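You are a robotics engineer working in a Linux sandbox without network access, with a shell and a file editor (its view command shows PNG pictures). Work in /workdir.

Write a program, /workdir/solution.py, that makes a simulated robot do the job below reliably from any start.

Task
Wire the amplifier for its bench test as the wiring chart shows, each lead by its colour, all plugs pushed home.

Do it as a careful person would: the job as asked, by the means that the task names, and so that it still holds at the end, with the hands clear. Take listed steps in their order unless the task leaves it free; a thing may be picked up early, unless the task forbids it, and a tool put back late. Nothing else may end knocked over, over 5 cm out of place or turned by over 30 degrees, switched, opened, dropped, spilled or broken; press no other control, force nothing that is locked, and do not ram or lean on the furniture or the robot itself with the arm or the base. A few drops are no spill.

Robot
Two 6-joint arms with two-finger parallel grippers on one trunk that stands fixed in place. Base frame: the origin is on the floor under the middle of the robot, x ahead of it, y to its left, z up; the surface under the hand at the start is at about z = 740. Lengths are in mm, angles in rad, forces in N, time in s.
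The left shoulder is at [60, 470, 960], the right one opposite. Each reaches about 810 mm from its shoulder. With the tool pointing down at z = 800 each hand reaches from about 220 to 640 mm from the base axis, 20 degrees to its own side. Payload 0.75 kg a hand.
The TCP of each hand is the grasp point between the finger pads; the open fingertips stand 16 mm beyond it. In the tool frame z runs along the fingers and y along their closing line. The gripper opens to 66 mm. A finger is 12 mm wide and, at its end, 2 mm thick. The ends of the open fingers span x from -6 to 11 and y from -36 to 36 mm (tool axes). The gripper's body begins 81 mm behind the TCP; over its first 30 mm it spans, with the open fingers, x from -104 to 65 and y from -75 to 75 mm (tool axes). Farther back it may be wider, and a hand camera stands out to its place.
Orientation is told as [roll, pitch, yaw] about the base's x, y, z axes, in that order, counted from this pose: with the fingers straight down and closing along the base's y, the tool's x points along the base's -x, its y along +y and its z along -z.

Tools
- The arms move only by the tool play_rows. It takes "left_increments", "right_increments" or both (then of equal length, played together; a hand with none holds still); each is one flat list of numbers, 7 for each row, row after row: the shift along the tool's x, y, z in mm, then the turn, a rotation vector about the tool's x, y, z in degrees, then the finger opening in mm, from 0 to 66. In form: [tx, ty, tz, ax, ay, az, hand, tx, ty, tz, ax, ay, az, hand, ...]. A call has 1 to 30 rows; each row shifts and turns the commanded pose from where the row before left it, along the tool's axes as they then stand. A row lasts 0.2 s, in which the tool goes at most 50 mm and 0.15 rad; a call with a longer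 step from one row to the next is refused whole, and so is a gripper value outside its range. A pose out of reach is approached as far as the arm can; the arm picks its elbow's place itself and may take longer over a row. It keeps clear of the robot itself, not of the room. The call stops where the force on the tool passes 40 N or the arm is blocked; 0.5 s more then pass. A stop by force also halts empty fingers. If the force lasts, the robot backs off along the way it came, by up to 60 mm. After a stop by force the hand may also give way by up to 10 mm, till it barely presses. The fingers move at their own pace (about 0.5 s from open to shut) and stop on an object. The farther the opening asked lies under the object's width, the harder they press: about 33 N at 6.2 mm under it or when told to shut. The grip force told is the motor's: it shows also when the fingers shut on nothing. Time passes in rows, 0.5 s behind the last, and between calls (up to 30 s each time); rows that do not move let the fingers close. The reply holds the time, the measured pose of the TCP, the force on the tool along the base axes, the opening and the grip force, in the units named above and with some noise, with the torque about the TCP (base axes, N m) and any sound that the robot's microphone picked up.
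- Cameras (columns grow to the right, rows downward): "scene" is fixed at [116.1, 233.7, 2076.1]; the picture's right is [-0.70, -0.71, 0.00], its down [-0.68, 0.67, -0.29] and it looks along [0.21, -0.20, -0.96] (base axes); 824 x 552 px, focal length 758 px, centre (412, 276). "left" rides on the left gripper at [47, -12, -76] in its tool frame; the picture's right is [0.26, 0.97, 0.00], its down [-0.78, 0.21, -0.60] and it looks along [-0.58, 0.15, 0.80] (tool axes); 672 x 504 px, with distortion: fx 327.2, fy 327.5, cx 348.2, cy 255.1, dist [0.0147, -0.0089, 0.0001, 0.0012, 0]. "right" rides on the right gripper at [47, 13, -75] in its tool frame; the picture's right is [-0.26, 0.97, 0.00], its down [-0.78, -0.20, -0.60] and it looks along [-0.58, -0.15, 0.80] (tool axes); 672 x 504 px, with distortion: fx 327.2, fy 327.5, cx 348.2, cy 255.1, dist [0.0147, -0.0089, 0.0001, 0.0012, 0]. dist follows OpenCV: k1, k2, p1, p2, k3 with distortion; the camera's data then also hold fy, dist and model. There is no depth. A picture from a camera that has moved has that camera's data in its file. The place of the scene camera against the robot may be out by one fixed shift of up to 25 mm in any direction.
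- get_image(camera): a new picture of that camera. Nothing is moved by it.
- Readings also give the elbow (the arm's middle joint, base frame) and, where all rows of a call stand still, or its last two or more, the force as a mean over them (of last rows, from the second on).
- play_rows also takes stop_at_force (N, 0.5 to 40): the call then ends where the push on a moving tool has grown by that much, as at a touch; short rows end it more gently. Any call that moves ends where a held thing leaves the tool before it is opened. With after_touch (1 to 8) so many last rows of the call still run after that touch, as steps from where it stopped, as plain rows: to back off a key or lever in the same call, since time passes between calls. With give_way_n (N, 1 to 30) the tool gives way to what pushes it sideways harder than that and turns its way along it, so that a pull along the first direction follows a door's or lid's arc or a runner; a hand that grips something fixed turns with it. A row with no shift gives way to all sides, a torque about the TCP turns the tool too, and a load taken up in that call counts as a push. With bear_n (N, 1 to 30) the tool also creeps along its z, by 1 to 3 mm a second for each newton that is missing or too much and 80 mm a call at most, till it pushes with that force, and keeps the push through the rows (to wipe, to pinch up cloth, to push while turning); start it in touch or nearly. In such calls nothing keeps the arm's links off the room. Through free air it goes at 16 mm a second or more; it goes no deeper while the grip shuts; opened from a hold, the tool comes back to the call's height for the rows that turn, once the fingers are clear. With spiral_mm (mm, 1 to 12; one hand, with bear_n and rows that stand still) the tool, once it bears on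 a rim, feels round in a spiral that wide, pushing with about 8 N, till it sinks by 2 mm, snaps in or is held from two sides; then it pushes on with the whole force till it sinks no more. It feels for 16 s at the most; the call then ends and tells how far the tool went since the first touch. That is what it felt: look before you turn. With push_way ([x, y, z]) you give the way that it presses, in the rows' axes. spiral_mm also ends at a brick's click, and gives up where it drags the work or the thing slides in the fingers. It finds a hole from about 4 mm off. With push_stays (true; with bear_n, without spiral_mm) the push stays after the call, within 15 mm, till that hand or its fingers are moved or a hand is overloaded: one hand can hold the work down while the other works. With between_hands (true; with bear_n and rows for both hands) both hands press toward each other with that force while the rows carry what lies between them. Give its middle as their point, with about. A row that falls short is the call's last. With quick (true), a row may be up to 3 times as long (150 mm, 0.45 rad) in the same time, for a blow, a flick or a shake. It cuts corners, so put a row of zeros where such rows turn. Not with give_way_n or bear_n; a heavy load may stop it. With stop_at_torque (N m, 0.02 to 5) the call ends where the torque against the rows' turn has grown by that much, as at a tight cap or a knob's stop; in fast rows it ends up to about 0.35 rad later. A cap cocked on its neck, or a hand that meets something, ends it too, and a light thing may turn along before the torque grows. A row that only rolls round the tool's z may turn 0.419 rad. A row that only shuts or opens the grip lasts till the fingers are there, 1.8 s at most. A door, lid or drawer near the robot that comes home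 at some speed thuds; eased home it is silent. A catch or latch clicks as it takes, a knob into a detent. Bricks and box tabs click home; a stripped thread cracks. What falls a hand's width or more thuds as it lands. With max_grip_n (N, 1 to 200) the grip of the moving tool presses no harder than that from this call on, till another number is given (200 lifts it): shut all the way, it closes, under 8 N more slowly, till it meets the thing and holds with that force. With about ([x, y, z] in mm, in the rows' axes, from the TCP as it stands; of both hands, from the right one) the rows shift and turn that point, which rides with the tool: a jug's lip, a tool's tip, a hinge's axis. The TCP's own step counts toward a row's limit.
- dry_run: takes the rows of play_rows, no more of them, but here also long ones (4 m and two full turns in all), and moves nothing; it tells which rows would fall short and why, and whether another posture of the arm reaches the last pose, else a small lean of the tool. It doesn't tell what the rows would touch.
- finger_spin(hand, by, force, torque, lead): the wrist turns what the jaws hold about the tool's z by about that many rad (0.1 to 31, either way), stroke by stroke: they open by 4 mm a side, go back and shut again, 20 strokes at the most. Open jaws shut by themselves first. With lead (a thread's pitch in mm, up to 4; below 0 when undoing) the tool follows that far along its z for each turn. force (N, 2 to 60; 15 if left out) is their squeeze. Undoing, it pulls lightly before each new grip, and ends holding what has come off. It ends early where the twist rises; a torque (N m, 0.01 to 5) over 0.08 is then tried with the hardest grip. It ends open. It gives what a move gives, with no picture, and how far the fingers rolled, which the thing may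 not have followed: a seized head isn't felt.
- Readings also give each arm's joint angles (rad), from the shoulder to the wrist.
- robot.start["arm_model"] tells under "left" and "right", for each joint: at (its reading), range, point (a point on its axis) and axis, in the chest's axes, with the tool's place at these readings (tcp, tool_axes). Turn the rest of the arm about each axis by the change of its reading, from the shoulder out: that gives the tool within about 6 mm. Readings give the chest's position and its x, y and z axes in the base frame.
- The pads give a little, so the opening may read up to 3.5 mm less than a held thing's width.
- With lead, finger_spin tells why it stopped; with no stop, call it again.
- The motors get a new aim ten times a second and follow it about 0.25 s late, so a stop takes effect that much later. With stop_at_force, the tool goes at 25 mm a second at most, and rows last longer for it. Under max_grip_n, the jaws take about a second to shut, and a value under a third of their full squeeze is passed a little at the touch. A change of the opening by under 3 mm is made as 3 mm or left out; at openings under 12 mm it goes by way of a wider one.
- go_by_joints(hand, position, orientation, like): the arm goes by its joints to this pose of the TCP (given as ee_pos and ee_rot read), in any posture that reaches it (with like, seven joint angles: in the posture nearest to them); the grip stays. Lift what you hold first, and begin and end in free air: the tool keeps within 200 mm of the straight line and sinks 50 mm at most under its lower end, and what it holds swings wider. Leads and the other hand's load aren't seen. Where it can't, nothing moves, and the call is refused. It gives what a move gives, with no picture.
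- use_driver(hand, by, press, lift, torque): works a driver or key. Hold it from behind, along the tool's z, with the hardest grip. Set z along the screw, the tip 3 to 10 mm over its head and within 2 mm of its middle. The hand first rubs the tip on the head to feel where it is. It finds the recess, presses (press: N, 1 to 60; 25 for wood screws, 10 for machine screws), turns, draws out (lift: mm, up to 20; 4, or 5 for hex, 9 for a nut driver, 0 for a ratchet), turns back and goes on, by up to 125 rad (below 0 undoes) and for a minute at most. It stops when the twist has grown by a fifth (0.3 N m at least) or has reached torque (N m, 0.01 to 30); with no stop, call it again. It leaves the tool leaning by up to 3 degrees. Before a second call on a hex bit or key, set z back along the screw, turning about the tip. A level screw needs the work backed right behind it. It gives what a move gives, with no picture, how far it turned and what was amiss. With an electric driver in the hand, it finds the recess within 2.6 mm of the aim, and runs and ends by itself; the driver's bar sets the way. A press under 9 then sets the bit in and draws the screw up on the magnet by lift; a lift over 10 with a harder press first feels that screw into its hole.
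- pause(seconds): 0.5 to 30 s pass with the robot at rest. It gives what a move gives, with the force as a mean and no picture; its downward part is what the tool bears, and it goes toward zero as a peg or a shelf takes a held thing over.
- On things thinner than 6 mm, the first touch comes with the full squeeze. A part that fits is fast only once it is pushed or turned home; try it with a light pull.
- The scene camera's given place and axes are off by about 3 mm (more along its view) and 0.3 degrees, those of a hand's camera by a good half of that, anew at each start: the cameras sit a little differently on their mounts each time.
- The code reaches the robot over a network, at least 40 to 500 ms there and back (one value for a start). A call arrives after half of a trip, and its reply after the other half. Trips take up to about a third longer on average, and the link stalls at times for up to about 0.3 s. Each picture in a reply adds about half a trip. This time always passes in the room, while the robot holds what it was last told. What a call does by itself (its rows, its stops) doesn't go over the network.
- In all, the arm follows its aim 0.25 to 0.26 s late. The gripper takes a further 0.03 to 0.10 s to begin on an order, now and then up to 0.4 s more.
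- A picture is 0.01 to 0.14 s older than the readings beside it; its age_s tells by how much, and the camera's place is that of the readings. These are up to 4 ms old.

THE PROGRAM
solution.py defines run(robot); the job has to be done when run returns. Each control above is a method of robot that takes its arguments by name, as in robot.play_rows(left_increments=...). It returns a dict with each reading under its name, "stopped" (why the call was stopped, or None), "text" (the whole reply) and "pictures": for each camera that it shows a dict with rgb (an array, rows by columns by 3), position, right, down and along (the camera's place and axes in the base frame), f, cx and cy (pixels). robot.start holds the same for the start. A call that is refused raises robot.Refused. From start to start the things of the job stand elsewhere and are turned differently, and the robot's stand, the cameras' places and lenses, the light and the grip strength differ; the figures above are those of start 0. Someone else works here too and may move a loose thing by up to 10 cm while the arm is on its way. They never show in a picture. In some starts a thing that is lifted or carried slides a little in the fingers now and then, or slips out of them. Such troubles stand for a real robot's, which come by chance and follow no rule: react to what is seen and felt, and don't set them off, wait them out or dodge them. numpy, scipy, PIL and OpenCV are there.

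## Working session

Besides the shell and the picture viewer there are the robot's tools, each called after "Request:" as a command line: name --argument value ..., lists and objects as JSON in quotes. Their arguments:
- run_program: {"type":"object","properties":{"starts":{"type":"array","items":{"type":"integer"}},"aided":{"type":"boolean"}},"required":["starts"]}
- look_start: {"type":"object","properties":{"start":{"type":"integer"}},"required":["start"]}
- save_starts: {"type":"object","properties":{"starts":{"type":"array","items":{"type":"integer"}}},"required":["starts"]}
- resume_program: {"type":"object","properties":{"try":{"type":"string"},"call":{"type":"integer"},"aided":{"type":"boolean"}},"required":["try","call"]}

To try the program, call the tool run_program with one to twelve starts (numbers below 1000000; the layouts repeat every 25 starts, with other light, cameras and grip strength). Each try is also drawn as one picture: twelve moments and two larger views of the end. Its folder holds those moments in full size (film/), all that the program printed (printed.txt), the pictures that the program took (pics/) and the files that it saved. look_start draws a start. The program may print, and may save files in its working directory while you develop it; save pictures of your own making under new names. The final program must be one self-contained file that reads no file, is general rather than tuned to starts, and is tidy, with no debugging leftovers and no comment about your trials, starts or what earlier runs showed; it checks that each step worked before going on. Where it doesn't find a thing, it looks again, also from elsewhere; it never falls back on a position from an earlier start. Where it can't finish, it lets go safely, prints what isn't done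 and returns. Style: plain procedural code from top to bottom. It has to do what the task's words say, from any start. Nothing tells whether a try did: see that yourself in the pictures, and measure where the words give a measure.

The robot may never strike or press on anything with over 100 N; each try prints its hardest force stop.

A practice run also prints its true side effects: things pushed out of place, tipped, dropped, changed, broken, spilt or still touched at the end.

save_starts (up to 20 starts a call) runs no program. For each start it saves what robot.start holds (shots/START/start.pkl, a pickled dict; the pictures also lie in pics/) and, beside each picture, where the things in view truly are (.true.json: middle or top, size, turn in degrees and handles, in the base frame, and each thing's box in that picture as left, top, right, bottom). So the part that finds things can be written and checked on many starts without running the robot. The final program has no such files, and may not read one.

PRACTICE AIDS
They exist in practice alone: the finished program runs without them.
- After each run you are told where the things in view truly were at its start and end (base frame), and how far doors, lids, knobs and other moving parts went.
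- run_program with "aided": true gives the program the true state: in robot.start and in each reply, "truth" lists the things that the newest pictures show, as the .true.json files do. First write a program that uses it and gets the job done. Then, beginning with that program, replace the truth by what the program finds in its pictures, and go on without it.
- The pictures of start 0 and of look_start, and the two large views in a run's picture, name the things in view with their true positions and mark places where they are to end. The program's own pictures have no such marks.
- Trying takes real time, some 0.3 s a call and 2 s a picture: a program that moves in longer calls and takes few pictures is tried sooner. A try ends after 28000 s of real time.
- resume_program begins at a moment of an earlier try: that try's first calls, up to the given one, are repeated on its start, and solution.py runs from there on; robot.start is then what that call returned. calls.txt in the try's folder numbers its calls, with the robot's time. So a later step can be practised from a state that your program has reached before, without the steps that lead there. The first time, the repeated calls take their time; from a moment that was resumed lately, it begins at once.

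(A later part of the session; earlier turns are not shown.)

```bash
cd /workdir && cat src/b_see.py
```

```text
# ---------------------------------------------------------------- pictures

def listen(job, reply):
    job["sounds"] += re.findall("snap|pop", str(reply.get("heard")))


def look(job, arm):
    """A new picture from the arm's camera, with what is needed to place it."""
    reply = job["robot"].get_image(camera=arm["side"])
    listen(job, reply)
    rgb = reply["pictures"][arm["side"]]["rgb"]
    LOG.append(dict(side=arm["side"], rgb=rgb, q=arm["q"].copy(), gap=arm["gap"], errors=arm["errors"].copy(), rig=job["rig"].copy(), held=arm["held"] and {k: v for k, v in arm["held"].items() if k != "blind"}, tag=job.get("tag"), plugged=set(job["plugged"]))); say("   PIC", len(LOG) - 1, job.get("tag"))  # DEV
    return new_view(arm, np.ascontiguousarray(rgb, np.uint8))


def new_view(arm, rgb):
    grey = cv2.cvtColor(rgb, cv2.COLOR_RGB2GRAY).astype(np.float32)
    view = {"arm": arm, "q": arm["q"].copy(), "gap": arm["gap"], "rgb": rgb, "grey": grey}
    view["camera"] = camera_pose(arm, view["q"], arm["errors"])
    fingers = silhouette(view, [place(true_tool(arm), part) for part in finger_parts(arm["gap"], 2.0)])
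    view["light"] = np.percentile(grey[~fingers], 70)
    table = np.median(rgb[abs(grey / view["light"] - 1) < 0.15][::16], 0)
    view["balanced"] = rgb * (view["light"] / table).astype(np.float32)
    dull = np.ptp(rgb, axis=2) < 14 + 0.3 * grey
    view["blind"] = grow(fingers & dull & (grey < 0.65 * view["light"]), 2)
    return view


def camera_pose(arm, q, errors):
    return true_tool(arm, q, errors) @ arm["mount"] @ twist(errors[10:])


def to_pixels(arm, points):
    """Pixels of points that are given in the camera's frame."""
    fx, fy, cx, cy = arm["lens"]
    k1, k2, p1, p2, _ = arm["distortion"]
    depth = np.maximum(points[..., 2], 1.0)
    x, y = points[..., 0] / depth, points[..., 1] / depth
    xd, yd = np.clip(x, -1.5, 1.5), np.clip(y, -1.5, 1.5)
    r = xd * xd + yd * yd
    radial = 1 + k1 * r + k2 * r * r
    return np.stack([fx * (x * radial + 2 * p1 * xd * yd + p2 * (r + 2 * xd * xd)) + cx,
                     fy * (y * radial + 2 * p2 * xd * yd + p1 * (r + 2 * yd * yd)) + cy], -1)


def project(view, points):
    return to_pixels(view["arm"], place(inverse(view["camera"]), points))


def cast(view, pixels, axis, level, frame=np.eye(4)):
    """Where the rays of these pixels meet the plane on which the frame's coordinate has that level."""
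    fx, fy, cx, cy = view["arm"]["lens"]
    matrix = np.array([[fx, 0, cx], [0, fy, cy], [0, 0, 1.0]])
    flat = cv2.undistortPoints(np.array(pixels, float).reshape(-1, 1, 2), matrix, view["arm"]["distortion"])
    camera = inverse(frame) @ view["camera"]
    rays = np.c_[flat[:, 0], np.ones(len(flat))] @ camera[:3, :3].T
    return camera[:3, 3] + rays * ((level - camera[axis, 3]) / rays[:, axis])[:, None]


def sample(image, pixels, outside=0.0):
    grid = np.float32(pixels).reshape(len(pixels), -1, 2)
    values = cv2.remap(np.asarray(image, np.float32), grid, None, cv2.INTER_LINEAR, borderValue=outside)
    return values.reshape(pixels.shape[:-1])


def grow(mask, radius):
    disc = cv2.getStructuringElement(cv2.MORPH_ELLIPSE, (2 * radius + 1, 2 * radius + 1))
    return cv2.dilate(mask.astype(np.uint8), disc) > 0


def silhouette(view, parts):
    """The pixels that convex parts cover."""
    mask = np.zeros(view["grey"].shape, np.uint8)
    for part in parts:
        corners = np.clip(project(view, part), -20000, 20000) * 8
        cv2.fillConvexPoly(mask, cv2.convexHull(corners.astype(np.int32)), 1, cv2.LINE_8, 3)
    return mask > 0


def finger_parts(gap, margin=0.0):
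    """Both fingers as convex pieces in the tool's frame, each made of two rings of four corners."""
    rings = np.array([[(x, gap / 2 + y, z + margin) for x in (x0 - margin, x1 + margin)
                       for y in (y0 - margin, y1 + margin)] for z, x0, x1, y0, y1 in FINGER])
    return [np.vstack(pair) * [1, side, 1] for side in (-1, 1) for pair in zip(rings, rings[1:])]


def fingertip_pixels(arm, errors, side, inward=0.0):
    """Where the rear corner of a wide open fingertip shows, or a point of the finger that far within."""
    corner = np.array([FINGER[0][2], side * OPEN / 2, FINGER[0][0]]) + inward * np.array([-0.2, 0.3 * side, -1])
    return to_pixels(arm, place(inverse(arm["mount"] @ twist(errors[10:])), corner))


def note_fingertips(view):
    """Keep the pixels of the open fingertips that stand out in a picture: they tell how the camera sits."""
    arm = view["arm"]
    for side, tips in arm["fingertips"].items():
        expected, within = (fingertip_pixels(arm, arm["errors"], side, inward) for inward in (0, 10))
        grid = expected + np.mgrid[-24:24:0.25, -24:24:0.25].T
        grey = sample(view["grey"], grid)
        dark, bright = np.percentile(grey, (5, 70))
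        _, labels = cv2.connectedComponents(np.uint8(grey < (dark + bright) / 2))
        finger = grid[labels == np.argmax(np.bincount(labels[labels > 0], minlength=1))]
        tip = finger[np.argmax(finger @ (expected - within))]
        if bright > 2 * dark and abs(tip - expected).max() < 18:
            tips.append(tip)
    say("   tips", [np.array(t[-1]) for t in arm["fingertips"].values() if t], [fingertip_pixels(arm, arm["errors"], side) for side in (-1, 1)])  # DEV


# ---------------------------------------------------------------- the rig

def rig_frame(rig):
    return shift(*rig[:3]) @ turn(2, rig[3])


def draw_text(text):
    """White on black, 100 pixels to the size of the type."""
    cells = []
    for letter in text:
        width = next(w for letters, w in LETTER_WIDTHS.items() if letter in letters)
        cell = np.zeros((69, width), np.uint8)
        if letter != " ":
            canvas = np.zeros((160, 160), np.uint8)
            cv2.putText(canvas, letter, (20, 130), cv2.FONT_HERSHEY_SIMPLEX, 3.4, 255, 11, cv2.LINE_AA)
            x, y, w, h = cv2.boundingRect(canvas)
            left = 2 if letter in "ATY" else 4 if letter in "CGOS23" else 6
            right = 20 if letter == "1" else 6 if letter in "HIMNU" else 3
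            cell[:, left:width - right] = cv2.resize(canvas[y:y + h, x:x + w], (width - left - right, 69),
                                                     interpolation=cv2.INTER_AREA)
        cells.append(cell)
    return cv2.GaussianBlur(np.hstack(cells).astype(np.float32) / 255, (0, 0), 1.5)


def draw_panel():
    """A grey drawing of the boxes' fronts, and its landmarks: name, y, z, half width, half height."""
    y, z = np.meshgrid(PANEL_CORNER[0] - np.arange(780 * PANEL_SCALE) / PANEL_SCALE,
                       PANEL_CORNER[1] - np.arange(120 * PANEL_SCALE) / PANEL_SCALE)
    drawing = np.full(y.shape, 128.0)
    for middle, half, top, grey in BOXES:
        drawing[(abs(y - middle) < half) & (z < top)] = grey
    ink = np.where(drawing > 150, 30, 200)
    marks = []
    for text, ty, tz, size in LETTERING:
        letters = draw_text(text)
        rows, columns = letters.shape
        cover = sample(letters, np.stack([(ty - y) * 100 / size + (columns - 1) / 2,
                                          (tz - z) * 98 / size + (rows - 1) / 2], -1))
        drawing += cover * (ink - drawing)
        width = columns * size / 100
        pieces = int(np.ceil(width / 35))
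        marks += [(text, round(ty + width * ((k + 0.5) / pieces - 0.5)), round(tz),
                   round(width / pieces / 2) + 2, round(size * 0.35) + 2) for k in range(pieces)]
    for name, (sy, hole) in SOCKETS.items():
        distance = np.hypot(y - sy, z)
        for radius, grey in ((hole / 2 + 0.7, 110), (hole / 2, 28)):
            drawing += np.clip((radius - distance) * PANEL_SCALE + 0.5, 0, 1) * (grey - drawing)
        marks.append((name + " socket", sy, 0, 6, 6))
    return drawing.astype(np.float32), marks


def match_patch(job, view, frame, patch, reach, share=0.75, stride=1):
    """Seek a patch of the drawing (y, z, half width, half height) on the plane of the frame.

    At least that share of it must be in sight. Gives the likeness and the place found, in the frame.
    """
    y, z, half_y, half_z = patch
    distance = np.linalg.norm(place(frame, [0, y, z]) - view["camera"][:3, 3])
    column, row = (PANEL_CORNER[0] - y) * PANEL_SCALE, (PANEL_CORNER[1] - z) * PANEL_SCALE
    w, h = half_y * PANEL_SCALE, half_z * PANEL_SCALE
    model = job["drawing"][row - h:row + h + 1, column - w:column + w + 1]
    blur = PANEL_SCALE * min(0.65 * distance / view["arm"]["lens"][0], 1.5)
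    model = cv2.GaussianBlur(model, (0, 0), blur, borderType=cv2.BORDER_REPLICATE)[::stride, ::stride]
    model = model - model.mean()
    step = stride / PANEL_SCALE
    ys, zs = np.meshgrid(y + half_y + reach - step * np.arange(model.shape[1] + round(2 * reach / step)),
                         z + half_z + reach - step * np.arange(model.shape[0] + round(2 * reach / step)))
    pixels = project(view, place(frame, np.stack([0 * ys, ys, zs], -1)))
    seen = (sample(view["blind"], pixels, 1.0) < 0.01).astype(np.float32)
    if seen.sum() < share * model.size / 2:
        return 0.0, None
    image = (sample(view["grey"], pixels) - 128) * seen
    ones = np.ones_like(model)
    count, sum_i, sum_ii, sum_m, sum_mm, sum_im = (
        cv2.matchTemplate(a, b, cv2.TM_CCORR) for a, b in
        ((seen, ones), (image, ones), (image ** 2, ones), (seen, model), (seen, model ** 2), (image, model)))
    count = np.maximum(count, 1)
    spread_i, spread_m = sum_ii - sum_i ** 2 / count, sum_mm - sum_m ** 2 / count
    likeness = (sum_im - sum_i * sum_m / count) / np.sqrt(np.maximum(spread_i * spread_m, 1))
    usable = (spread_m > share * (model ** 2).sum()) & (spread_i > 0.03 * spread_m)
    r, c = np.unravel_index(np.argmax(likeness * usable), likeness.shape)
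    around = likeness[max(r - 1, 0):r + 2, max(c - 1, 0):c + 2]
    if not usable[r, c] or around.shape != (3, 3):
        return 0.0, None
    return likeness[r, c], np.array([0, y + reach - step * (c + peak(*around[1])),
                                     z + reach - step * (r + peak(*around[:, 1]))])


def peak(before, at, after):
    """The offset of the top of the parabola through three values."""
    return np.clip((before - after) / (2 * np.minimum(before - 2 * at + after, -1e-9)), -0.5, 0.5)


def find_title(job, view):
    """Seek the widest titles far from where they are expected; gives the two ends of the best."""
    best = (0.0, None, None)
    for text, y, z, size in TITLES[:2]:
        half = round(draw_text(text).shape[1] * size / 200)
        patch = (y, round(z), half, round(size * 0.35) + 2)
        for depth in range(-60, 61, 15):
            for roll in np.radians([-7.5, -4.5, -1.5, 1.5, 4.5, 7.5]):
                frame = rig_frame(job["rig"]) @ shift(depth, y, z) @ turn(0, roll) @ shift(0, -y, -z)
                likeness, found = match_patch(job, view, frame, patch, 130, stride=3)
                if likeness > best[0]:
                    ends = np.array([[0, -half, 0], [0, half, 0]])
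                    best = likeness, ends + [0, *patch[:2]], project(view, place(frame, found + ends))
    say("   title", best[0], best[1] is not None and best[1].mean(0))  # DEV
    return best[1:] if best[0] > 0.55 else None


def find_marks(job, view, reach):
    """The landmarks in a picture: their places on the rig and their pixels."""
    frame, points, pixels = rig_frame(job["rig"]), [], []
    camera = place(inverse(frame), view["camera"][:3, 3])
    for name, *patch in job["marks"]:
        point = np.array([0, *patch[:2]])
        distance = np.linalg.norm(point - camera)
        if name.endswith("socket") and (reach > 6 or distance > 260 or name[:-7] in job["plugged"]):
            continue
        if distance < 480 and -camera[0] > 0.4 * distance:
            likeness, found = match_patch(job, view, frame, patch, reach)
            if likeness > 0.7:
                points.append(point)
                pixels.append(project(view, place(frame, found)))
    return np.reshape(points, (-1, 3)), np.reshape(pixels, (-1, 2))


def misses(arm, rig, errors, sightings):
    """How many pixels the landmarks lie from where these figures put them."""
    postures, points, pixels = zip(*sightings)
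    to_camera = inverse(camera_pose(arm, np.array(postures), errors)) @ rig_frame(rig)
    to_camera = np.repeat(to_camera, [len(p) for p in points], axis=0)
    local = np.einsum("nij,nj->ni", to_camera[:, :3, :3], np.vstack(points)) + to_camera[:, :3, 3]
    return to_pixels(arm, local) - np.vstack(pixels)


def calibrate(job, tolerance):
    """Fit the rig's place and both arms' errors to all the landmarks seen so far."""
    arms = list(job["arms"].values())
    doubt = np.r_[RIG_DOUBT, ARM_DOUBT, ARM_DOUBT]
    guess = np.r_[RIG_GUESS, 0 * ARM_DOUBT, 0 * ARM_DOUBT]
    tips = [(k, side, np.median(seen, 0)) for k, arm in enumerate(arms)
            for side, seen in arm["fingertips"].items() if len(seen) >= 3]

    def residuals(x):
        rig, *errors = np.split(guess + x * doubt, [4, 4 + len(ARM_DOUBT)])
        off = np.vstack([misses(arm, rig, e, job["sightings"][arm["side"]])
                         for arm, e in zip(arms, errors) if job["sightings"][arm["side"]]]
                        + [2 * (fingertip_pixels(arms[k], errors[k], side) - tip) for k, side, tip in tips])
        size = (off ** 2).sum(1, keepdims=True) / tolerance ** 2 + 1e-9
        return np.r_[(off * np.sqrt(np.log1p(size) / size)).ravel(), x]

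    now = np.r_[job["rig"], arms[0]["errors"], arms[1]["errors"]]
    fit = least_squares(residuals, (now - guess) / doubt, method="lm", ftol=1e-4, max_nfev=800)
    job["rig"], arms[0]["errors"], arms[1]["errors"] = np.split(guess + fit.x * doubt, [4, 4 + len(ARM_DOUBT)])


def register(job, view, reaches, from_title=False):
    """Add a picture's landmarks to the calibration, if enough of them agree."""
    arm = view["arm"]
    sightings = job["sightings"][arm["side"]]
    before = job["rig"], [a["errors"] for a in job["arms"].values()], list(sightings)
    for reach in ([None] if from_title else []) + list(reaches):
        marks = find_title(job, view) if reach is None else find_marks(job, view, reach)
        if marks is None or len(marks[0]) < 2:
            break
        sightings[:] = before[2] + [(view["q"], *marks)]
        calibrate(job, 100.0 if reach is None else reach / 2)
        view["camera"] = camera_pose(arm, view["q"], arm["errors"])
    else:
        off = np.linalg.norm(misses(arm, job["rig"], arm["errors"], sightings[-1:]), axis=1)
        say("   marks", len(off), "good", (off < 2.5).sum(), "median %.2f" % np.median(off), "rig", job["rig"] * [1, 1, 1, 57.3], np.degrees(arm["errors"][:10]), arm["errors"][10:13])  # DEV
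        if (off < 2.5).sum() >= max(6 if from_title else 2, 0.6 * len(off)):
            return True
    say("   not registered")  # DEV
    job["rig"], errors, sightings[:] = before
    for other, kept in zip(job["arms"].values(), errors):
        other["errors"] = kept
    view["camera"] = camera_pose(arm, view["q"], arm["errors"])
    return False
```

```bash
cd /workdir && cat src/c_plug.py
```

```text
# ---------------------------------------------------------------- plugs

def plug_parts(colour):
    """Body, boot, first stretch of cord and pin, each as the points of a convex part."""
    half, squareness, pin, radius = PLUGS[colour]
    angles = np.linspace(0, 2 * np.pi, 32, endpoint=False)
    circle = np.c_[np.cos(angles), np.sin(angles)]
    square = circle / (abs(circle) ** squareness).sum(1, keepdims=True) ** (1 / squareness)

    def part(section, *rings):
        return np.vstack([np.c_[np.full(len(section), x), r * section] for x, r in rings])

    return [part(square, (0, half - 0.5), (-0.5, half), (0.5 - BODY, half), (-BODY, half - 0.5)),
            part(circle, (-BODY, 4.15), (-BODY - BOOT, 2.72)),
            part(circle, (-BODY - BOOT, 2.3), (-BODY - BOOT - 8, 2.6)),
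            part(circle, (0, radius), (pin - radius, radius), (pin, 0.4 * radius))]


def plug_shape(T, colour):
    return [place(T, part) for part in plug_parts(colour)]


def middle(T):
    return place(T, [-BODY / 2, 0, 0])


def apart(T, other):
    """How unlike two poses of a plug are: the distance of their middles, and more if they point differently."""
    return np.linalg.norm(middle(T) - middle(other)) + 100 * (1 - T[:3, 0] @ other[:3, 0])


def tint(view, colour):
    """How strongly each pixel shows the colour, and whether it does."""
    if colour not in view:
        r, g, b = np.moveaxis(view["balanced"], -1, 0)
        top, bottom = view["balanced"].max(2), view["balanced"].min(2)
        if colour == "black":
            size = int(30 * view["arm"]["lens"][0] / (view["camera"][2, 3] - TABLE))
            ground = cv2.morphologyEx(cv2.blur(view["grey"], (3, 3)), cv2.MORPH_CLOSE, np.ones((size, size)))
            dark = view["grey"] < np.clip(0.64 * ground, 0.42 * view["light"], 0.75 * view["light"])
            view[colour] = -view["grey"], dark & (top - bottom < 12 + 0.2 * top)
        else:
            strength = {"red": r - np.maximum(g, b), "green": g - np.maximum(r, b),
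                        "blue": b - np.maximum(r, g), "yellow": np.minimum(r, g) - b}[colour]
            view[colour] = np.maximum(strength, 0), strength > 8 + 0.18 * top
    return view[colour]


def things_in(view, colours):
    return np.any([tint(view, colour)[1] for colour in colours], 0)


def pixels_per_mm(view, T):
    return view["arm"]["lens"][0] / np.linalg.norm(middle(T) - view["camera"][:3, 3])


def outline(view, T, colour):
    """Points of the plug on its outline in the picture, and the outline's normals."""
    parts = plug_parts(colour)
    pixels = [project(view, place(T, part)).astype(np.float32) for part in parts]
    hulls = [cv2.convexHull(p, returnPoints=False)[:, 0] for p in pixels]
    points, normals = [], []
    for i in (0, 1):
        loop = np.r_[hulls[i], hulls[i][0]]
        sides = np.diff(pixels[i][loop], axis=0)
        lengths = np.linalg.norm(sides, axis=1) + 1e-6
        run = np.r_[0, np.cumsum(lengths)]
        stations = np.arange(0, run[-1], max(1.5, run[-1] / 160))
        spots = np.transpose([np.interp(stations, run, c) for c in np.c_[parts[i][loop], pixels[i][loop]].T])
        others = [pixels[j][hulls[j]] for j in range(4) if j != i]
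        free = [all(cv2.pointPolygonTest(o, tuple(s[3:]), True) < -1 for o in others) for s in spots]
        points.append(spots[free, :3])
        normals.append((sides[:, ::-1] * [1, -1] / lengths[:, None])[np.searchsorted(run, stations, "right") - 1][free])
    return np.vstack(points), np.vstack(normals)


def find_edges(image, pixels, normals, reach):
    """Where along each normal the image falls most steeply, and by how much."""
    steps = np.arange(-reach - 2.5, reach + 2.6, 0.25)
    profiles = sample(image, pixels[:, None] + normals[:, None] * steps[:, None], np.nan)
    kernel = -np.arange(-10, 11) * np.exp(-(np.arange(-10, 11) / 3.6) ** 2 / 2)
    falls = cv2.filter2D(np.nan_to_num(profiles), -1, kernel[None] / kernel[:10].sum())[:, 10:-10]
    steps = steps[10:-10]
    crests = falls * (falls >= cv2.dilate(falls, np.ones((1, 3))))
    best = np.argmax(crests * (1 - 0.3 * (steps / reach) ** 2), 1).clip(2, len(steps) - 3)
    around = [falls[np.arange(len(best)), best + k] for k in (-2, 0, 2)]
    found = (around[1] >= np.maximum(around[0], around[2])) & np.isfinite(profiles).all(1)
    return steps[best] + 0.5 * peak(*around), np.maximum(around[1], 0) * found


def fit_plug(view, colour, expected, doubt, reach):
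    """Fit a plug's pose to its outline, starting within reach (mm) of where it is expected.

    The doubts are in mm and degrees, along and about the plug's axes, at its middle.
    Gives the pose, and the share of the outline that agrees with it.
    """
    strength, coloured = tint(view, colour)
    covered = things_in(view, set(WIRING) - {colour, "black"}) & ~coloured
    doubt = np.r_[doubt[:3], np.radians(doubt[3:])]

    def posed(x):
        return expected @ shift(-BODY / 2, 0, 0) @ twist(x * doubt) @ shift(BODY / 2, 0, 0)

    x = np.zeros(6)
    for span in np.maximum(reach * pixels_per_mm(view, expected) * np.array([1, 0.7, 0.45, 0.25, 0.1, 0, 0]), 2.0):
        points, normals = outline(view, posed(x), colour)
        pixels = project(view, place(posed(x), points))
        offsets, falls = find_edges(strength, pixels, normals, span)
        edges = pixels + normals * offsets[:, None]
        clear = sample(view["blind"], edges + normals, 1.0) + sample(covered, pixels - 2 * normals) < 0.5
        usable = clear & (sample(coloured, edges - 2 * normals) > 0.3) & (falls > 0)
        if usable.sum() < 15:
            return expected, 0.0
        weights = np.clip(falls / np.percentile(falls[usable], 60), 0, 1) ** 2 * usable
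        for _ in range(3):
            off, *nudged = [((project(view, place(posed(x + d), points)) - edges) * normals).sum(1)
                            for d in np.vstack([np.zeros(6), np.eye(6) / 100])]
            slopes = (np.array(nudged) - off).T * 100
            trust = weights / (1 + (off / (span / 3)) ** 2) / (span / 3) ** 2
            x -= np.linalg.solve(slopes.T * trust @ slopes + np.eye(6), slopes.T * trust @ off + x)
    return posed(x), ((abs(off) < 1) & (weights > 0.08)).sum() / max(clear.sum(), 0.6 * len(clear))


def table_level(job):
    return job["rig"][2] - SOCKET_HEIGHT


def top_view(job, view, level):
    """The pixels at which a picture shows each square mm of the table, and which of these it does show."""
    x, y = np.mgrid[MAP_CORNER[0]:MAP_CORNER[0] + MAP_SIZE[0], MAP_CORNER[1]:MAP_CORNER[1] + MAP_SIZE[1]]
    ground = np.stack([x, y, np.full(x.shape, level)], -1)
    pixels = project(view, ground)
    distance = np.linalg.norm(ground - view["camera"][:3, 3], axis=-1)
    hidden = view["blind"].copy()
    for socket in job["plugged"]:
        hidden |= grow(silhouette(view, plug_shape(socket_frame(job, socket), COLOURS[socket])), 4)
    seen = (sample(hidden, pixels, 1.0) < 0.5) & (place(inverse(rig_frame(job["rig"])), ground)[..., 0] < -3)
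    return pixels, seen & (distance < min(480, 2.4 * (view["camera"][2, 3] - level)))


def on_map(table_map, points):
    cells = np.clip(np.reshape(points, (-1, 3))[:, :2] - MAP_CORNER, 0, np.subtract(MAP_SIZE, 1)).astype(int)
    return table_map[cells[:, 0], cells[:, 1]]


def depth_within(mask):
    """How far each pixel of a mask lies from its edge."""
    return cv2.distanceTransform(mask.astype(np.uint8), cv2.DIST_L2, 5)


def socket_frame(job, socket):
    return rig_frame(job["rig"]) @ shift(0, SOCKETS[socket][0], 0)


def guess_plug(view, colour, cover, spot):
    """The pose near a spot whose shadow from the camera best fits a square piece of the colour map."""
    eye, size, best = view["camera"][:3, 3], 44, (0.0, None)
    parts = plug_parts(colour)[:3]
    parts.append(parts[2] * [-1.2, 1, 1] - [BODY + 6, 0, 0])  # where the cord would be, end for end
    for yaw in np.radians(np.arange(0, 360, 10)):
        T = shift(*spot) @ turn(2, yaw) @ shift(BODY / 2, 0, 0)
        shadows = []
        for part in (place(T, part) for part in parts):
            flat = eye + (part - eye) * ((spot[2] - eye[2]) / (part[:, 2:] - eye[2]))
            corners = cv2.convexHull((((flat - spot)[:, 1::-1] + size) * 8).astype(np.int32))
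            shadows.append(cv2.fillConvexPoly(np.zeros((2 * size + 1,) * 2, np.uint8), corners, 1, 8, 3) > 0)
        body, boot, cord, ahead = shadows
        rim = grow(body | boot, 3) & ~grow(cord, 3) & ~body & ~boot
        weighted = (0.75, body), (0.25, (boot | cord) & ~body), (-1, rim), (-0.15, ahead & ~body)
        pattern = sum(weight * mask / max(mask.sum(), 1) for weight, mask in weighted)
        scores = cv2.matchTemplate(cover, pattern.astype(np.float32), cv2.TM_CCORR)
        where = np.array(np.unravel_index(scores.argmax(), scores.shape)) - len(scores) // 2
        if scores.max() > best[0]:
            best = scores.max(), shift(*where, 0) @ T
    return best


def cord_share(view, colour, T):
    """How surely a picture shows the cord behind a plug: from 0 to 1, and a half where it is hidden."""
    pixels = project(view, place(T, np.mgrid[-BODY - 22:-BODY - 11, -2:3, 0:1].T[0]))
    return np.where(sample(view["blind"], pixels, 1.0) > 0.5, 0.5, sample(tint(view, colour)[1], pixels)).max(0).mean()


def fit_lying_plug(view, colour, guess):
    """Fit a plug on the table, with its cord at the right end; if it fits poorly, try it rolled too."""
    doubt = (5, 5, 2.5, 8, 2.5, 12)
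    T, agreement = fit_plug(view, colour, guess, doubt, 3.0)
    for roll in (0, -0.5, 0.5):
        if agreement < 0.9:
            other, likeness = fit_plug(view, colour, T @ turn(0, roll), (3, 3, 2.5, 15, 4, 5), 2.5)
            T, agreement = (other, likeness) if likeness > agreement + 0.16 * abs(roll) else (T, agreement)
    turned = T @ shift(-BODY, 0, 0) @ turn(2, np.pi)
    if cord_share(view, colour, turned) > cord_share(view, colour, T) + 0.35:
        return fit_plug(view, colour, turned, doubt, 3.0)
    return T, agreement


def find_plugs(job, view, colour):
    """The loose plugs of a colour that a picture shows, the clearest first.

    Less is asked of the shape where a patch is so thick that two plugs may lie side by side.
    """
    level = table_level(job) + PLUGS[colour][0]
    pixels, seen = top_view(job, view, level)
    own = sample(tint(view, colour)[1], pixels)
    crossed = ~grow(~grow(own > 0.5, 4), 4) & (sample(things_in(view, set(WIRING) - {colour}), pixels) > 0.3)
    cover = np.where(seen, np.maximum(own, 0.7 * crossed), 0.4).astype(np.float32)
    thickness = depth_within(cover > 0.5)
    _, patches = cv2.connectedComponents(np.uint8(thickness > 4.5))
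    thickness[np.bincount(patches.ravel())[patches] > 1300] = 0
    slack, found = np.clip((cv2.dilate(thickness, np.ones((15, 15))) - 9) / 20, 0, 0.15), []
    for _ in range(20):
        row, column = np.unravel_index(thickness.argmax(), thickness.shape)
        if not thickness[row, column]:
            break
        cv2.circle(thickness, (int(column), int(row)), 13, 0, -1)
        spot = np.array([MAP_CORNER[0] + row, MAP_CORNER[1] + column, level])
        piece = np.pad(cover, 60, constant_values=0.4)[row:row + 121, column:column + 121]
        score, T = guess_plug(view, colour, piece, spot)
        score += slack[row, column]
        if score < 0.5:
            continue
        T, agreement = fit_lying_plug(view, colour, T)
        job.setdefault("dbg", []).append((colour, T, score, agreement))  # DEV
        if agreement + slack[row, column] / 2 > max(0.6, 1.22 - score) and abs(middle(T)[2] - level) < 12:
            found.append((agreement + score, T))
            taken = sample(silhouette(view, plug_shape(T, colour)[:2]), pixels) > 0.5
            cover[taken], thickness[taken] = 0.2, 0
    plugs = []
    for _, T in sorted(found, key=lambda entry: -entry[0]):
        if all(np.linalg.norm(middle(T) - middle(other)) > 10 for other in plugs):
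            plugs.append(T)
    return plugs


def sighting(view, T, colour):
    """A plug in a picture, and what shows round it: 1 for other things, 0 for the table, nan if hidden.

    Dark patches that keep close to a plug or a coloured cord are taken for shadows.
    """
    mm = round(pixels_per_mm(view, T))
    own = grow(silhouette(view, plug_shape(T, colour)), mm)
    coloured, dark = (~grow(own | view["blind"] | ~things_in(view, colours), mm)
                      for colours in (set(WIRING) - {"black"}, ["black"]))
    _, patches = cv2.connectedComponents(np.uint8(dark))
    things = coloured | np.isin(patches, patches[dark & ~grow(coloured | own, 7 * mm)])
    around = np.where(own | view["blind"], np.nan, grow(things, 2 * mm))
    return {"view": view, "pose": T, "around": around.astype(np.float32)}


def is_crossed(seen, colour, along):
    """Whether something reaches over a plug ahead of the grip."""
    half = PLUGS[colour][0]
    top = shift(*seen["pose"][:3, 3] + [0, 0, half]) @ turn(2, heading(seen["pose"]))
    flanks = place(top, [(x, y, 0) for x in range(-along, 12) for y in (-half - 3, half + 3)])
    return (sample(seen["around"], project(seen["view"], flanks)) > 0.5).sum() > 2


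def plug_in_socket(job, view, socket):
    """How far out of its socket a picture shows a plug of the right colour to be; None if it shows none."""
    colour, home = COLOURS[socket], socket_frame(job, socket)
    starts = [home @ shift(-out, 0, 0) @ turn(0, roll)
              for out in np.arange(0, PLUGS[colour][2], 6) for roll in (-0.3, 0.3)]
    fits = [fit_plug(view, colour, T, (3, 0.7, 0.7, 15, 2, 2), 3.0) for T in starts]
    T, agreement = max(fits, key=lambda fit: fit[1])
    x, y, z = place(inverse(home), T[:3, 3])
    LOG[-1].setdefault("fits", []).append((colour, T)); say("   in socket", socket, np.array([x, y, z]), "agree %.2f" % agreement)  # DEV
    return -x if agreement > 0.4 and np.hypot(y, z) < 4 else None
```

```bash
cd /workdir && cat runs/016_start22/printed.txt | head -80; cat dev/tr.sh; cat dev/t24.py; cat dev/ld.py
```

```text
30 -80 220 -60 [-125.   91.  144.  -26.   28.   38.] [ 135.5  241.3 1148.5] [202.7  38.3 938. ] left hand would fall short: row 1 (row 1: the arm would meet the robot's body; short by 40.0 mm and 0.017 rad; no clear posture reaches the last pose 
30 -80 220 -100 [-128.  100.  124.  -16.   38.   25.] [ 134.5  223.2 1124.5] [202.7  -1.7 938. ] left hand would fall short: row 1 (row 1: the arm would meet the robot's body; short by 45.0 mm and 0.017 rad; no clear posture reaches the last pose 
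30 -80 220 -140 [-130.  112.  100.  -10.   50.   17.] [ 133.7  205.2 1094. ] [202.7 -41.7 938. ] left hand would fall short: row 1 (row 1: the arm would meet the robot's body; short by 53.0 mm and 0.017 rad; no clear posture reaches the last pose 
30 -80 220 -180 [-132.  127.   69.   -6.   66.   12.] [ 133.   187.4 1051.1] [202.7 -81.7 938. ] left hand would fall short: row 1 (row 1: the arm would meet the robot's body; short by 64.0 mm and 0.017 rad; no clear posture reaches the last pose 
30 -80 260 -60 [-117.   94.  137.  -35.   34.   52.] [ 156.2  242.4 1140.2] [242.7  38.3 938. ] left hand would fall short: row 1 (row 1: the arm would meet the robot's body; short by 4.0 mm and 0.0 rad; no clear posture reaches the last pose fro
30 -80 260 -100 [-120.  104.  116.  -23.   43.   38.] [ 155.1  224.2 1115. ] [242.7  -1.7 938. ] left hand would fall short: row 1 (row 1: the arm would meet the robot's body; short by 5.0 mm and 0.0 rad; no clear posture reaches the last pose fro
30 -80 260 -140 [-123.  116.   91.  -16.   56.   28.] [ 154.1  206.  1082.3] [242.7 -41.7 938. ] left hand would fall short: row 1 (row 1: the arm would meet the robot's body; short by 6.0 mm and 0.0 rad; no clear posture reaches the last pose fro
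30 -80 260 -180 [-125.  133.   57.  -11.   73.   21.] [ 153.2  188.3 1033.7] [242.7 -81.7 938. ] left hand would fall short: row 1 (row 1: the arm would meet the robot's body; short by 4.0 mm and 0.0 rad; no clear posture reaches the last pose fro
30 -80 300 -60 [-109.   98.  128.  -39.   40.   62.] [ 176.7  243.7 1129.3] [282.7  38.3 938. ] every row is in reach
30 -80 300 -100 [-113.  109.  106.  -28.   50.   48.] [ 175.4  225.3 1102.4] [282.7  -1.7 938. ] every row is in reach
30 -80 300 -140 [-116.  122.   80.  -20.   63.   37.] [ 174.3  207.  1066.2] [282.7 -41.7 938. ] every row is in reach
30 -80 300 -180 [-119.  142.   37.  -14.   84.   28.] [ 173.1  189.5 1005. ] [282.7 -81.7 938. ] every row is in reach
30 -80 340 -60 [-102.  104.  117.  -41.   48.   69.] [ 196.8  245.  1115.4] [322.7  38.3 938. ] every row is in reach
30 -80 340 -100 [-106.  115.   94.  -30.   58.   55.] [ 195.5  226.4 1085.7] [322.7  -1.7 938. ] every row is in reach
30 -80 340 -140 [-110.  130.   63.  -23.   72.   43.] [ 194.3  208.2 1043.3] [322.7 -41.7 938. ] every row is in reach
30 -80 340 -180 [-113.  161.    0.  -16.  103.   32.] [191.3 194.1 949. ] [320.2 -76.6 938.2] left hand would fall short: row 1 (row 1: joint 2 at its end (1 is at the shoulder); short by 19.0 mm and 0.0 rad; no clear posture reaches the last p
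10 -80 220 -60 [-127.  103.  108.   -3.   85.   14.] [ 137.7  219.3 1117. ] [214.  -25.8 961.7] left hand would fall short: row 1 (row 1: the arm would meet the robot's body; short by 37.0 mm and 0.07 rad; no clear posture reaches the last pose f
10 -80 220 -100 [-129.  117.   80.   -2.   99.   12.] [ 137.7  199.4 1079.4] [214.  -65.8 961.7] left hand would fall short: row 1 (row 1: the arm would meet the robot's body; short by 42.0 mm and 0.07 rad; no clear posture reaches the last pose f
10 -80 220 -140 [-131.  139.   36.   -2.  122.    9.] [ 137.6  179.4 1015. ] [ 214.  -105.8  961.7] left hand would fall short: row 1 (row 1: the arm would meet the robot's body; short by 49.0 mm and 0.087 rad; no clear posture reaches the last pose 
10 -80 220 -180 [-133.  157.    0.   -1.  140.    7.] [134.1 173.3 960.9] [ 206.9 -117.7  961.6] left hand would fall short: row 1 (row 1: the arm would meet the robot's body; short by 59.0 mm and 0.087 rad; no clear posture reaches the last pose 
10 -80 260 -60 [-120.  108.   99.   -4.   90.   22.] [ 157.9  219.4 1105.4] [254.  -25.8 961.7] every row is in reach
10 -80 260 -100 [-122.  123.   69.   -3.  105.   19.] [ 157.8  199.5 1063.6] [254.  -65.8 961.7] every row is in reach
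10 -80 260 -140 [-125.  157.    0.   -3.  140.   15.] [157.5 180.2 960.9] [ 253.4 -104.1  961.7] left hand would fall short: row 1 (row 1: joint 2 at its end (1 is at the shoulder); short by 8.0 mm and 0.017 rad; no clear posture reaches the last 
10 -80 260 -180 [-127.  157.    0.   -2.  140.   13.] [151.8 178.3 960.9] [ 242.  -107.8  961.6] left hand would fall short: row 1 (row 1: joint 2 at its end (1 is at the shoulder); short by 43.0 mm and 0.07 rad; no clear posture reaches the last 
10 -80 300 -60 [-113.  113.   88.   -6.   96.   29.] [ 178.1  219.5 1089.7] [294.  -25.8 961.7] every row is in reach
10 -80 300 -100 [-116.  131.   53.   -5.  114.   25.] [ 178.   199.5 1040.1] [294.  -65.8 961.7] every row is in reach
10 -80 300 -140 [-118.  157.    0.   -4.  140.   21.] [175.  186.7 960.9] [288.  -91.2 961.6] left hand would fall short: row 1 (row 1: joint 2 at its end (1 is at the shoulder); short by 20.0 mm and 0.035 rad; no clear posture reaches the last
10 -80 300 -180 [-121.  157.    0.   -3.  140.   19.] [168.5 184.2 960.8] [275.1 -96.3 961.6] left hand would fall short: row 1 (row 1: joint 2 at its end (1 is at the shoulder); short by 52.0 mm and 0.087 rad; no clear posture reaches the last
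10 -80 340 -60 [-107.  121.   72.   -7.  104.   36.] [ 198.2  219.6 1068.2] [334.  -25.8 961.7] every row is in reach
10 -80 340 -100 [-110.  146.   23.   -5.  129.   31.] [198.2 199.6 995.4] [334.  -65.8 961.7] every row is in reach
10 -80 340 -140 [-113.  157.    0.   -5.  141.   27.] [191.3 193.9 960.9] [320.2 -77.  961.6] left hand would fall short: row 1 (row 1: joint 2 at its end (1 is at the shoulder); short by 32.0 mm and 0.052 rad; no clear posture reaches the last
10 -80 340 -180 [-115.  157.    0.   -4.  140.   25.] [184.2 190.6 960.8] [306.2 -83.5 961.5] left hand would fall short: row 1 (row 1: joint 2 at its end (1 is at the shoulder); short by 64.0 mm and 0.105 rad; no clear posture reaches the last
20 -110 220 -60 [-120.   99.  120.  -35.   72.   96.] [ 153.8  231.5 1126.8] [243.4   4.2 952.7] left hand would fall short: row 1 (row 1: the arm would meet the robot's body; short by 25.0 mm and 0.105 rad; no clear posture reaches the last pose 
20 -110 220 -100 [-122.  111.   95.  -30.   83.   88.] [ 153.3  212.2 1095.5] [243.4 -35.8 952.7] left hand would fall short: row 1 (row 1: the arm would meet the robot's body; short by 28.0 mm and 0.105 rad; no clear posture reaches the last pose 
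20 -110 220 -140 [-125.  127.   63.  -26.   98.   79.] [ 152.9  193.1 1050.4] [243.4 -75.8 952.7] left hand would fall short: row 1 (row 1: the arm would meet the robot's body; short by 33.0 mm and 0.105 rad; no clear posture reaches the last pose 
20 -110 220 -180 [-127.  158.    0.  -22.  128.   69.] [151.2 178.2 956.4] [ 240.9 -108.1  952.8] left hand would fall short: row 1 (row 1: the arm would meet the robot's body; short by 41.0 mm and 0.122 rad; no clear posture reaches the last pose 
20 -110 260 -60 [-112.  104.  110.  -35.   78.  102.] [ 174.   232.  1114.5] [283.4   4.2 952.7] every row is in reach
20 -110 260 -100 [-115.  117.   84.  -31.   90.   93.] [ 173.5  212.7 1080. ] [283.4 -35.8 952.7] every row is in reach
20 -110 260 -140 [-118.  136.   46.  -26.  108.   83.] [ 173.   193.5 1025.5] [283.4 -75.8 952.7] every row is in reach
20 -110 260 -180 [-121.  158.    0.  -23.  130.   75.] [168.8 184.3 956.5] [275.8 -96.  952.9] left hand would fall short: row 1 (row 1: joint 2 at its end (1 is at the shoulder); short by 29.0 mm and 0.087 rad; no clear posture reaches the last
20 -110 300 -60 [-106.  110.   98.  -35.   86.  107.] [ 194.2  232.5 1098.2] [323.4   4.2 952.7] every row is in reach
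20 -110 300 -100 [-109.  124.   69.  -31.   99.   97.] [ 193.6  213.2 1058.4] [323.4 -35.8 952.7] every row is in reach
20 -110 300 -140 [-112.  158.    0.  -26.  132.   83.] [192.8 194.6 956.4] [323.2 -75.5 952.7] left hand would fall short: row 1 (row 1: joint 2 at its end (1 is at the shoulder); short by 8.0 mm and 0.035 rad; another posture of the arm reaches
20 -110 300 -180 [-115.  158.    0.  -25.  131.   81.] [185.3 191.1 956.6] [308.4 -82.5 953.1] left hand would fall short: row 1 (row 1: joint 2 at its end (1 is at the shoulder); short by 41.0 mm and 0.122 rad; no clear posture reaches the last
20 -110 340 -60 [-99. 118.  82. -34.  96. 110.] [ 214.2  233.1 1076.6] [363.4   4.2 952.7] every row is in reach
20 -110 340 -100 [-103.  136.   46.  -30.  112.   99.] [ 213.6  213.8 1025.3] [363.4 -35.8 952.7] every row is in reach
20 -110 340 -140 [-106.  158.    0.  -27.  133.   89.] [208.4 202.8 956.5] [354.3 -59.4 952.9] left hand would fall short: row 1 (row 1: joint 2 at its end (1 is at the shoulder); short by 23.0 mm and 0.087 rad; no clear posture reaches the last
20 -110 340 -180 [-109.  158.    0.  -26.  133.   86.] [200.5 198.5 956.7] [338.5 -67.9 953.3] left hand would fall short: row 1 (row 1: joint 2 at its end (1 is at the shoulder); short by 55.0 mm and 0.175 rad; no clear posture reaches the last
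20 -50 220 -60 [-133.   97.  125.   26.   63.  -65.] [ 119.4  225.1 1133.3] [176.1  -7.7 952.7] left hand would fall short: row 1 (row 1: the arm would meet the robot's body; short by 48.0 mm and 0.209 rad; no clear posture reaches the last pose 
20 -50 220 -100 [-135.  109.  101.   23.   75.  -62.] [ 119.1  206.  1102.5] [176.1 -47.7 952.7] left hand would fall short: row 1 (row 1: the arm would meet the robot's body; short by 54.0 mm and 0.209 rad; no clear posture reaches the last pose 
20 -50 220 -140 [-137.  124.   69.   21.   91.  -60.] [ 118.8  186.8 1059.4] [176.1 -87.7 952.7] left hand would fall short: row 1 (row 1: the arm would meet the robot's body; short by 63.0 mm and 0.209 rad; no clear posture reaches the last pose 
20 -50 220 -180 [-138.  158.    0.   18.  125.  -53.] [118.2 169.8 956.4] [ 175.5 -124.7  952.7] left hand would fall short: row 1 (row 1: the arm would meet the robot's body; short by 75.0 mm and 0.209 rad; no clear posture reaches the last pose 
20 -50 260 -60 [-125.  100.  118.   21.   64.  -53.] [ 139.8  225.5 1125.4] [216.1  -7.7 952.7] left hand would fall short: row 1 (row 1: the arm would meet the robot's body; short by 3.0 mm and 0.017 rad; no clear posture reaches the last pose f
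20 -50 260 -100 [-128.  112.   94.   19.   77.  -52.] [ 139.4  206.3 1092.9] [216.1 -47.7 952.7] left hand would fall short: row 1 (row 1: the arm would meet the robot's body; short by 4.0 mm and 0.017 rad; no clear posture reaches the last pose f
20 -50 260 -140 [-130.  129.   60.   17.   94.  -51.] [ 139.1  187.2 1045.2] [216.1 -87.7 952.7] left hand would fall short: row 1 (row 1: the arm would meet the robot's body; short by 5.0 mm and 0.017 rad; no clear posture reaches the last pose f
20 -50 260 -180 [-132.  158.    0.   16.  124.  -47.] [137.2 174.2 956.4] [ 213.1 -116.1  952.8] left hand would fall short: row 1 (row 1: joint 2 at its end (1 is at the shoulder); short by 20.0 mm and 0.052 rad; no clear posture reaches the last
20 -50 300 -60 [-118.  104.  110.   17.   67.  -42.] [ 160.1  225.9 1114.7] [256.1  -7.7 952.7] every row is in reach
20 -50 300 -100 [-121.  117.   84.   16.   81.  -42.] [ 159.7  206.7 1079.3] [256.1 -47.7 952.7] every row is in reach
20 -50 300 -140 [-123.  137.   44.   14.  101.  -42.] [ 159.2  187.6 1022.4] [256.1 -87.7 952.7] every row is in reach
20 -50 300 -180 [-125.  158.    0.   14.  124.  -40.] [155.2 179.5 956.5] [ 248.8 -105.6  953. ] left hand would fall short: row 1 (row 1: joint 2 at its end (1 is at the shoulder); short by 29.0 mm and 0.087 rad; no clear posture reaches the last
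20 -50 340 -60 [-111.  109.   99.   12.   72.  -32.] [ 180.3  226.4 1100.4] [296.1  -7.7 952.7] every row is in reach
20 -50 340 -100 [-114.  124.   70.   12.   87.  -33.] [ 179.8  207.1 1060.2] [296.1 -47.7 952.7] every row is in reach
20 -50 340 -140 [-117.  156.    4.   11.  120.  -32.] [179.1 188.4 962.9] [296.1 -87.7 952.7] left hand would fall short: row 1 (row 1: joint 2 at its end (1 is at the shoulder); short by 7.0 mm and 0.017 rad; no clear posture reaches the last 
20 -50 340 -180 [-119.  158.    0.   12.  123.  -34.] [172.2 185.6 956.6] [282.5 -93.4 953.1] left hand would fall short: row 1 (row 1: joint 2 at its end (1 is at the shoulder); short by 41.0 mm and 0.122 rad; no clear posture reaches the last
{'stopped': None, 'text': "clock: 30.5\nleft_ee_pos: [259.9, -118.3, 798.1]\nleft_ee_rot: [0.0, -0.515, -1.401]\nleft_contact_force: [-4.6, 13.5, 1.4]\nleft_ft_torque: [0.22, 0.13, -0.04]\nleft_finger_gap: 65.9\nleft_grip_force: 0.1\nleft_joint angles: [1.213, 0.834, 0.0, 1.243, 0.171, 0.564, -0.309]\nleft_elbow: [152.0, 224.0, 1117.0]\nright_ee_pos: [288.4, -401.6, 1003.5]\nright_ee_rot: [0.0, -0.195, 0.347]\nright_contact_force: [2.7, 0.6, 0.6]\nright_ft_torque: [-0.05, -0.01, 0.0]\nright_finger_gap: 65.9\nright_grip_force: 0.0\nright_joint angles: [0.281, -0.515, 0.0, 2.257, 0.012, 1.206, -0.07]\nright_elbow: [-32.0, -497.0, 1250.2]\nleft joints allow a turn about the tool's z of: [2.618, -3.316]\nchest position: [-0.2, -0.0, 960.1]\nchest axes: [[1.0, 0.0, 0.0], [0.0, 1.0, 0.0], [0.0, 0.0, 1.0]]", 'clock': 30.5, 'left_ee_pos': [259.9, -118.3, 798.1], 'left_ee_rot': [0.0, -0.515, -1.401], 'left_contact_force': [-4.6, 13.5, 1.4], 'left_ft_torque': [0.22, 0.13, -0.04], 'left_finger_gap': 65.9, 'left_grip_force': 0.1, 'left_joint angles': [1.213, 0.834, 0.0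, 1.243, 0.171, 0.564, -0.309], 'left_elbow': [152.0, 224.0, 1117.0], 'right_ee_pos': [288.4, -401.6, 1003.5], 'right_ee_rot': [0.0, -0.195, 0.347], 'right_contact_force': [2.7, 0.6, 0.6], 'right_ft_torque': [-0.05, -0.01, 0.0], 'right_finger_gap': 65.9, 'right_grip_force': 0.0, 'right_joint angles': [0.281, -0.515, 0.0, 2.257, 0.012, 1.206, -0.07], 'right_elbow': [-32.0, -497.0, 1250.2], "left joints allow a turn about the tool's z of": [2.618, -3.316], 'chest position': [-0.2, -0.0, 960.1], 'chest axes': [[1.0, 0.0, 0.0], [0.0, 1.0, 0.0], [0.0, 0.0, 1.0]]}
{'stopped': None, 'text': "clock: 32.2\nleft_ee_pos: [260.6, -149.6, 774.3]\nleft_ee_rot: [0.003, -0.522, -1.402]\nleft_contact_force: [-6.5, 16.7, 1.6]\nleft_ft_torque: [-0.21, -0.08, 0.07]\nleft_finger_gap: 65.9\nleft_grip_force: 0.1\nleft_joint angles: [1.232, 0.981, 0.0, 1.037, 0.141, 0.613, -0.264]\nleft_elbow: [154.0, 203.9, 1076.8]\nright_ee_pos: [288.4, -401.6, 1003.6]\nright_ee_rot: [0.0, -0.195, 0.347]\nright_contact_force: [2.6, 0.4, -0.3]\nright_ft_torque: [0.0, 0.0, -0.02]\nright_finger_gap: 65.9\nright_grip_force: 0.1\nright_joint angles: [0.281, -0.515, 0.0, 2.257, 0.012, 1.206, -0.07]\nright_elbow: [-32.0, -497.0, 1250.2]\nleft joints allow a turn about the tool's z of: [1.92, -3.316]\nchest position: [-0.2, -0.0, 960.1]\nchest axes: [[1.0, 0.0, 0.0], [0.0, 1.0, 0.0], [0.0, 0.0, 1.0]]", 'clock': 32.2, 'left_ee_pos': [260.6, -149.6, 774.3], 'left_ee_rot': [0.003, -0.522, -1.402], 'left_contact_force': [-6.5, 16.7, 1.6], 'left_ft_torque': [-0.21, -0.08, 0.07], 'left_finger_gap': 65.9, 'left_grip_force': 0.1, 'left_joint angles': [1.232, 0.981, 0.0, 1.037, 0.141, 0.613, -0.264], 'left_elbow': [154.0, 203.9, 1076.8], 'right_ee_pos': [288.4, -401.6, 1003.6], 'right_ee_rot': [0.0, -0.195, 0.347], 'right_contact_force':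 [2.6, 0.4, -0.3], 'right_ft_torque': [0.0, 0.0, -0.02], 'right_finger_gap': 65.9, 'right_grip_force': 0.1, 'right_joint angles': [0.281, -0.515, 0.0, 2.257, 0.012, 1.206, -0.07], 'right_elbow': [-32.0, -497.0, 1250.2], "left joints allow a turn about the tool's z of": [1.92, -3.316], 'chest position': [-0.2, -0.0, 960.1], 'chest axes': [[1.0, 0.0, 0.0], [0.0, 1.0, 0.0], [0.0, 0.0, 1.0]]}
{'stopped': None, 'text': "clock: 33.6\nleft_ee_pos: [262.9, -169.8, 774.3]\nleft_ee_rot: [0.002, -0.527, -1.398]\nleft_contact_force: [-6.8, 20.6, 3.3]\nleft_ft_torque: [-0.23, -0.05, 0.01]\nleft_finger_gap: 65.9\nleft_grip_force: 0.0\nleft_joint angles: [1.241, 1.066, 0.0, 0.866, 0.122, 0.693, -0.232]\nleft_elbow: [153.9, 194.1, 1052.9]\nright_ee_pos: [288.4, -401.6, 1003.6]\nright_ee_rot: [0.0, -0.195, 0.347]\nright_contact_force: [3.3, 0.9, 0.2]\nright_ft_torque: [-0.06, 0.0, -0.03]\nright_finger_gap: 65.9\nright_grip_force: 0.1\nright_joint angles: [0.281, -0.515, 0.0, 2.257, 0.012, 1.206, -0.07]\nright_elbow: [-32.0, -497.0, 1250.2]\nleft joints allow a turn about the tool's z of: [1.92, -3.142]\nchest position: [-0.2, -0.0, 960.1]\nchest axes: [[1.0, 0.0, 0.0], [0.0, 1.0, 0.0], [0.0, 0.0, 1.0]]", 'clock': 33.6, 'left_ee_pos': [262.9, -169.8, 774.3], 'left_ee_rot': [0.002, -0.527, -1.398], 'left_contact_force': [-6.8, 20.6, 3.3], 'left_ft_torque': [-0.23, -0.05, 0.01], 'left_finger_gap': 65.9, 'left_grip_force': 0.0, 'left_joint angles': [1.241, 1.066, 0.0, 0.866, 0.122, 0.693, -0.232], 'left_elbow': [153.9, 194.1, 1052.9], 'right_ee_pos': [288.4, -401.6, 1003.6], 'right_ee_rot': [0.0, -0.195, 0.347], 'right_contact_force': [3.3, 0.9, 0.2], 'right_ft_torque': [-0.06, 0.0, -0.03], 'right_finger_gap': 65.9, 'right_grip_force': 0.1, 'right_joint angles': [0.281, -0.515, 0.0, 2.257, 0.012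, 1.206, -0.07], 'right_elbow': [-32.0, -497.0, 1250.2], "left joints allow a turn about the tool's z of": [1.92, -3.142], 'chest position': [-0.2, -0.0, 960.1], 'chest axes': [[1.0, 0.0, 0.0], [0.0, 1.0, 0.0], [0.0, 0.0, 1.0]]}
#!/bin/bash
grep -v "^     c\|^        pin\|^        miss\|   way\|tips\|marks\|not registered" /workdir/runs/$1/trace.txt | cut -c1-190 | sed 's/array//g'
import re,glob,sys,numpy as np
np.set_printoptions(precision=1,suppress=True,linewidth=200)
R=[]
for d in sorted(glob.glob('runs/01[345]*')):
    L=open(d+'/trace.txt').read().split('\n');tag=''
    for i,l in enumerate(L):
        if 'PIC' in l: tag=l.strip()
        if l.startswith('     c') and i+2<len(L) and 'miss' in L[i+1] and not L[i+2].startswith('        pin'):
            F=np.array([float(x) for x in re.search(r'F \[(.*?)\]',l)[1].split(',')])
            m=np.array([float(x) for x in re.search(r'miss \[(.*?)\]',L[i+1])[1].split()])
            R.append((np.linalg.norm(F),abs(m[3:5]).max(),d[5:],tag,l[5:150],m,L[i-1].startswith('   way')))
F=np.array([r[0] for r in R]);M=np.array([r[1] for r in R])
print(len(R),np.percentile(F,[50,90,99,99.9]),np.percentile(M,[50,90,99,99.9]))
for r in sorted(R,key=lambda r:-r[0])[:22]: print('%.0f %.0f'%r[:2],*r[2:])
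print()
for r in sorted(R,key=lambda r:-r[1])[:25]: print('%.0f %.0f'%r[:2],*r[2:])
import sys,json,glob
exec(''.join(open(f).read()+'\n\n' for f in sorted(glob.glob('src/*.py')))+open('dev/draw.py').read());TRACE=sys.stdout
def mkjob(n):
    st=pickle.load(open(f'shots/{n}/start.pkl','rb'));d,m=draw_panel()
    return dict(arms={s:new_arm(st,s) for s in('left','right')},rig=RIG_GUESS.copy(),drawing=d,marks=m,plugged={},sightings=dict(left=[],right=[]),room=np.full(MAP_SIZE,50.),sounds=[])
def truth(n):
    th={}
    for c in ['scene','left','right']:
        for t in json.load(open(f'shots/{n}/pics/000_{c}.true.json'))['things']: th[(t['name'],tuple(t['centre']))]=t
    return list(th.values())
```

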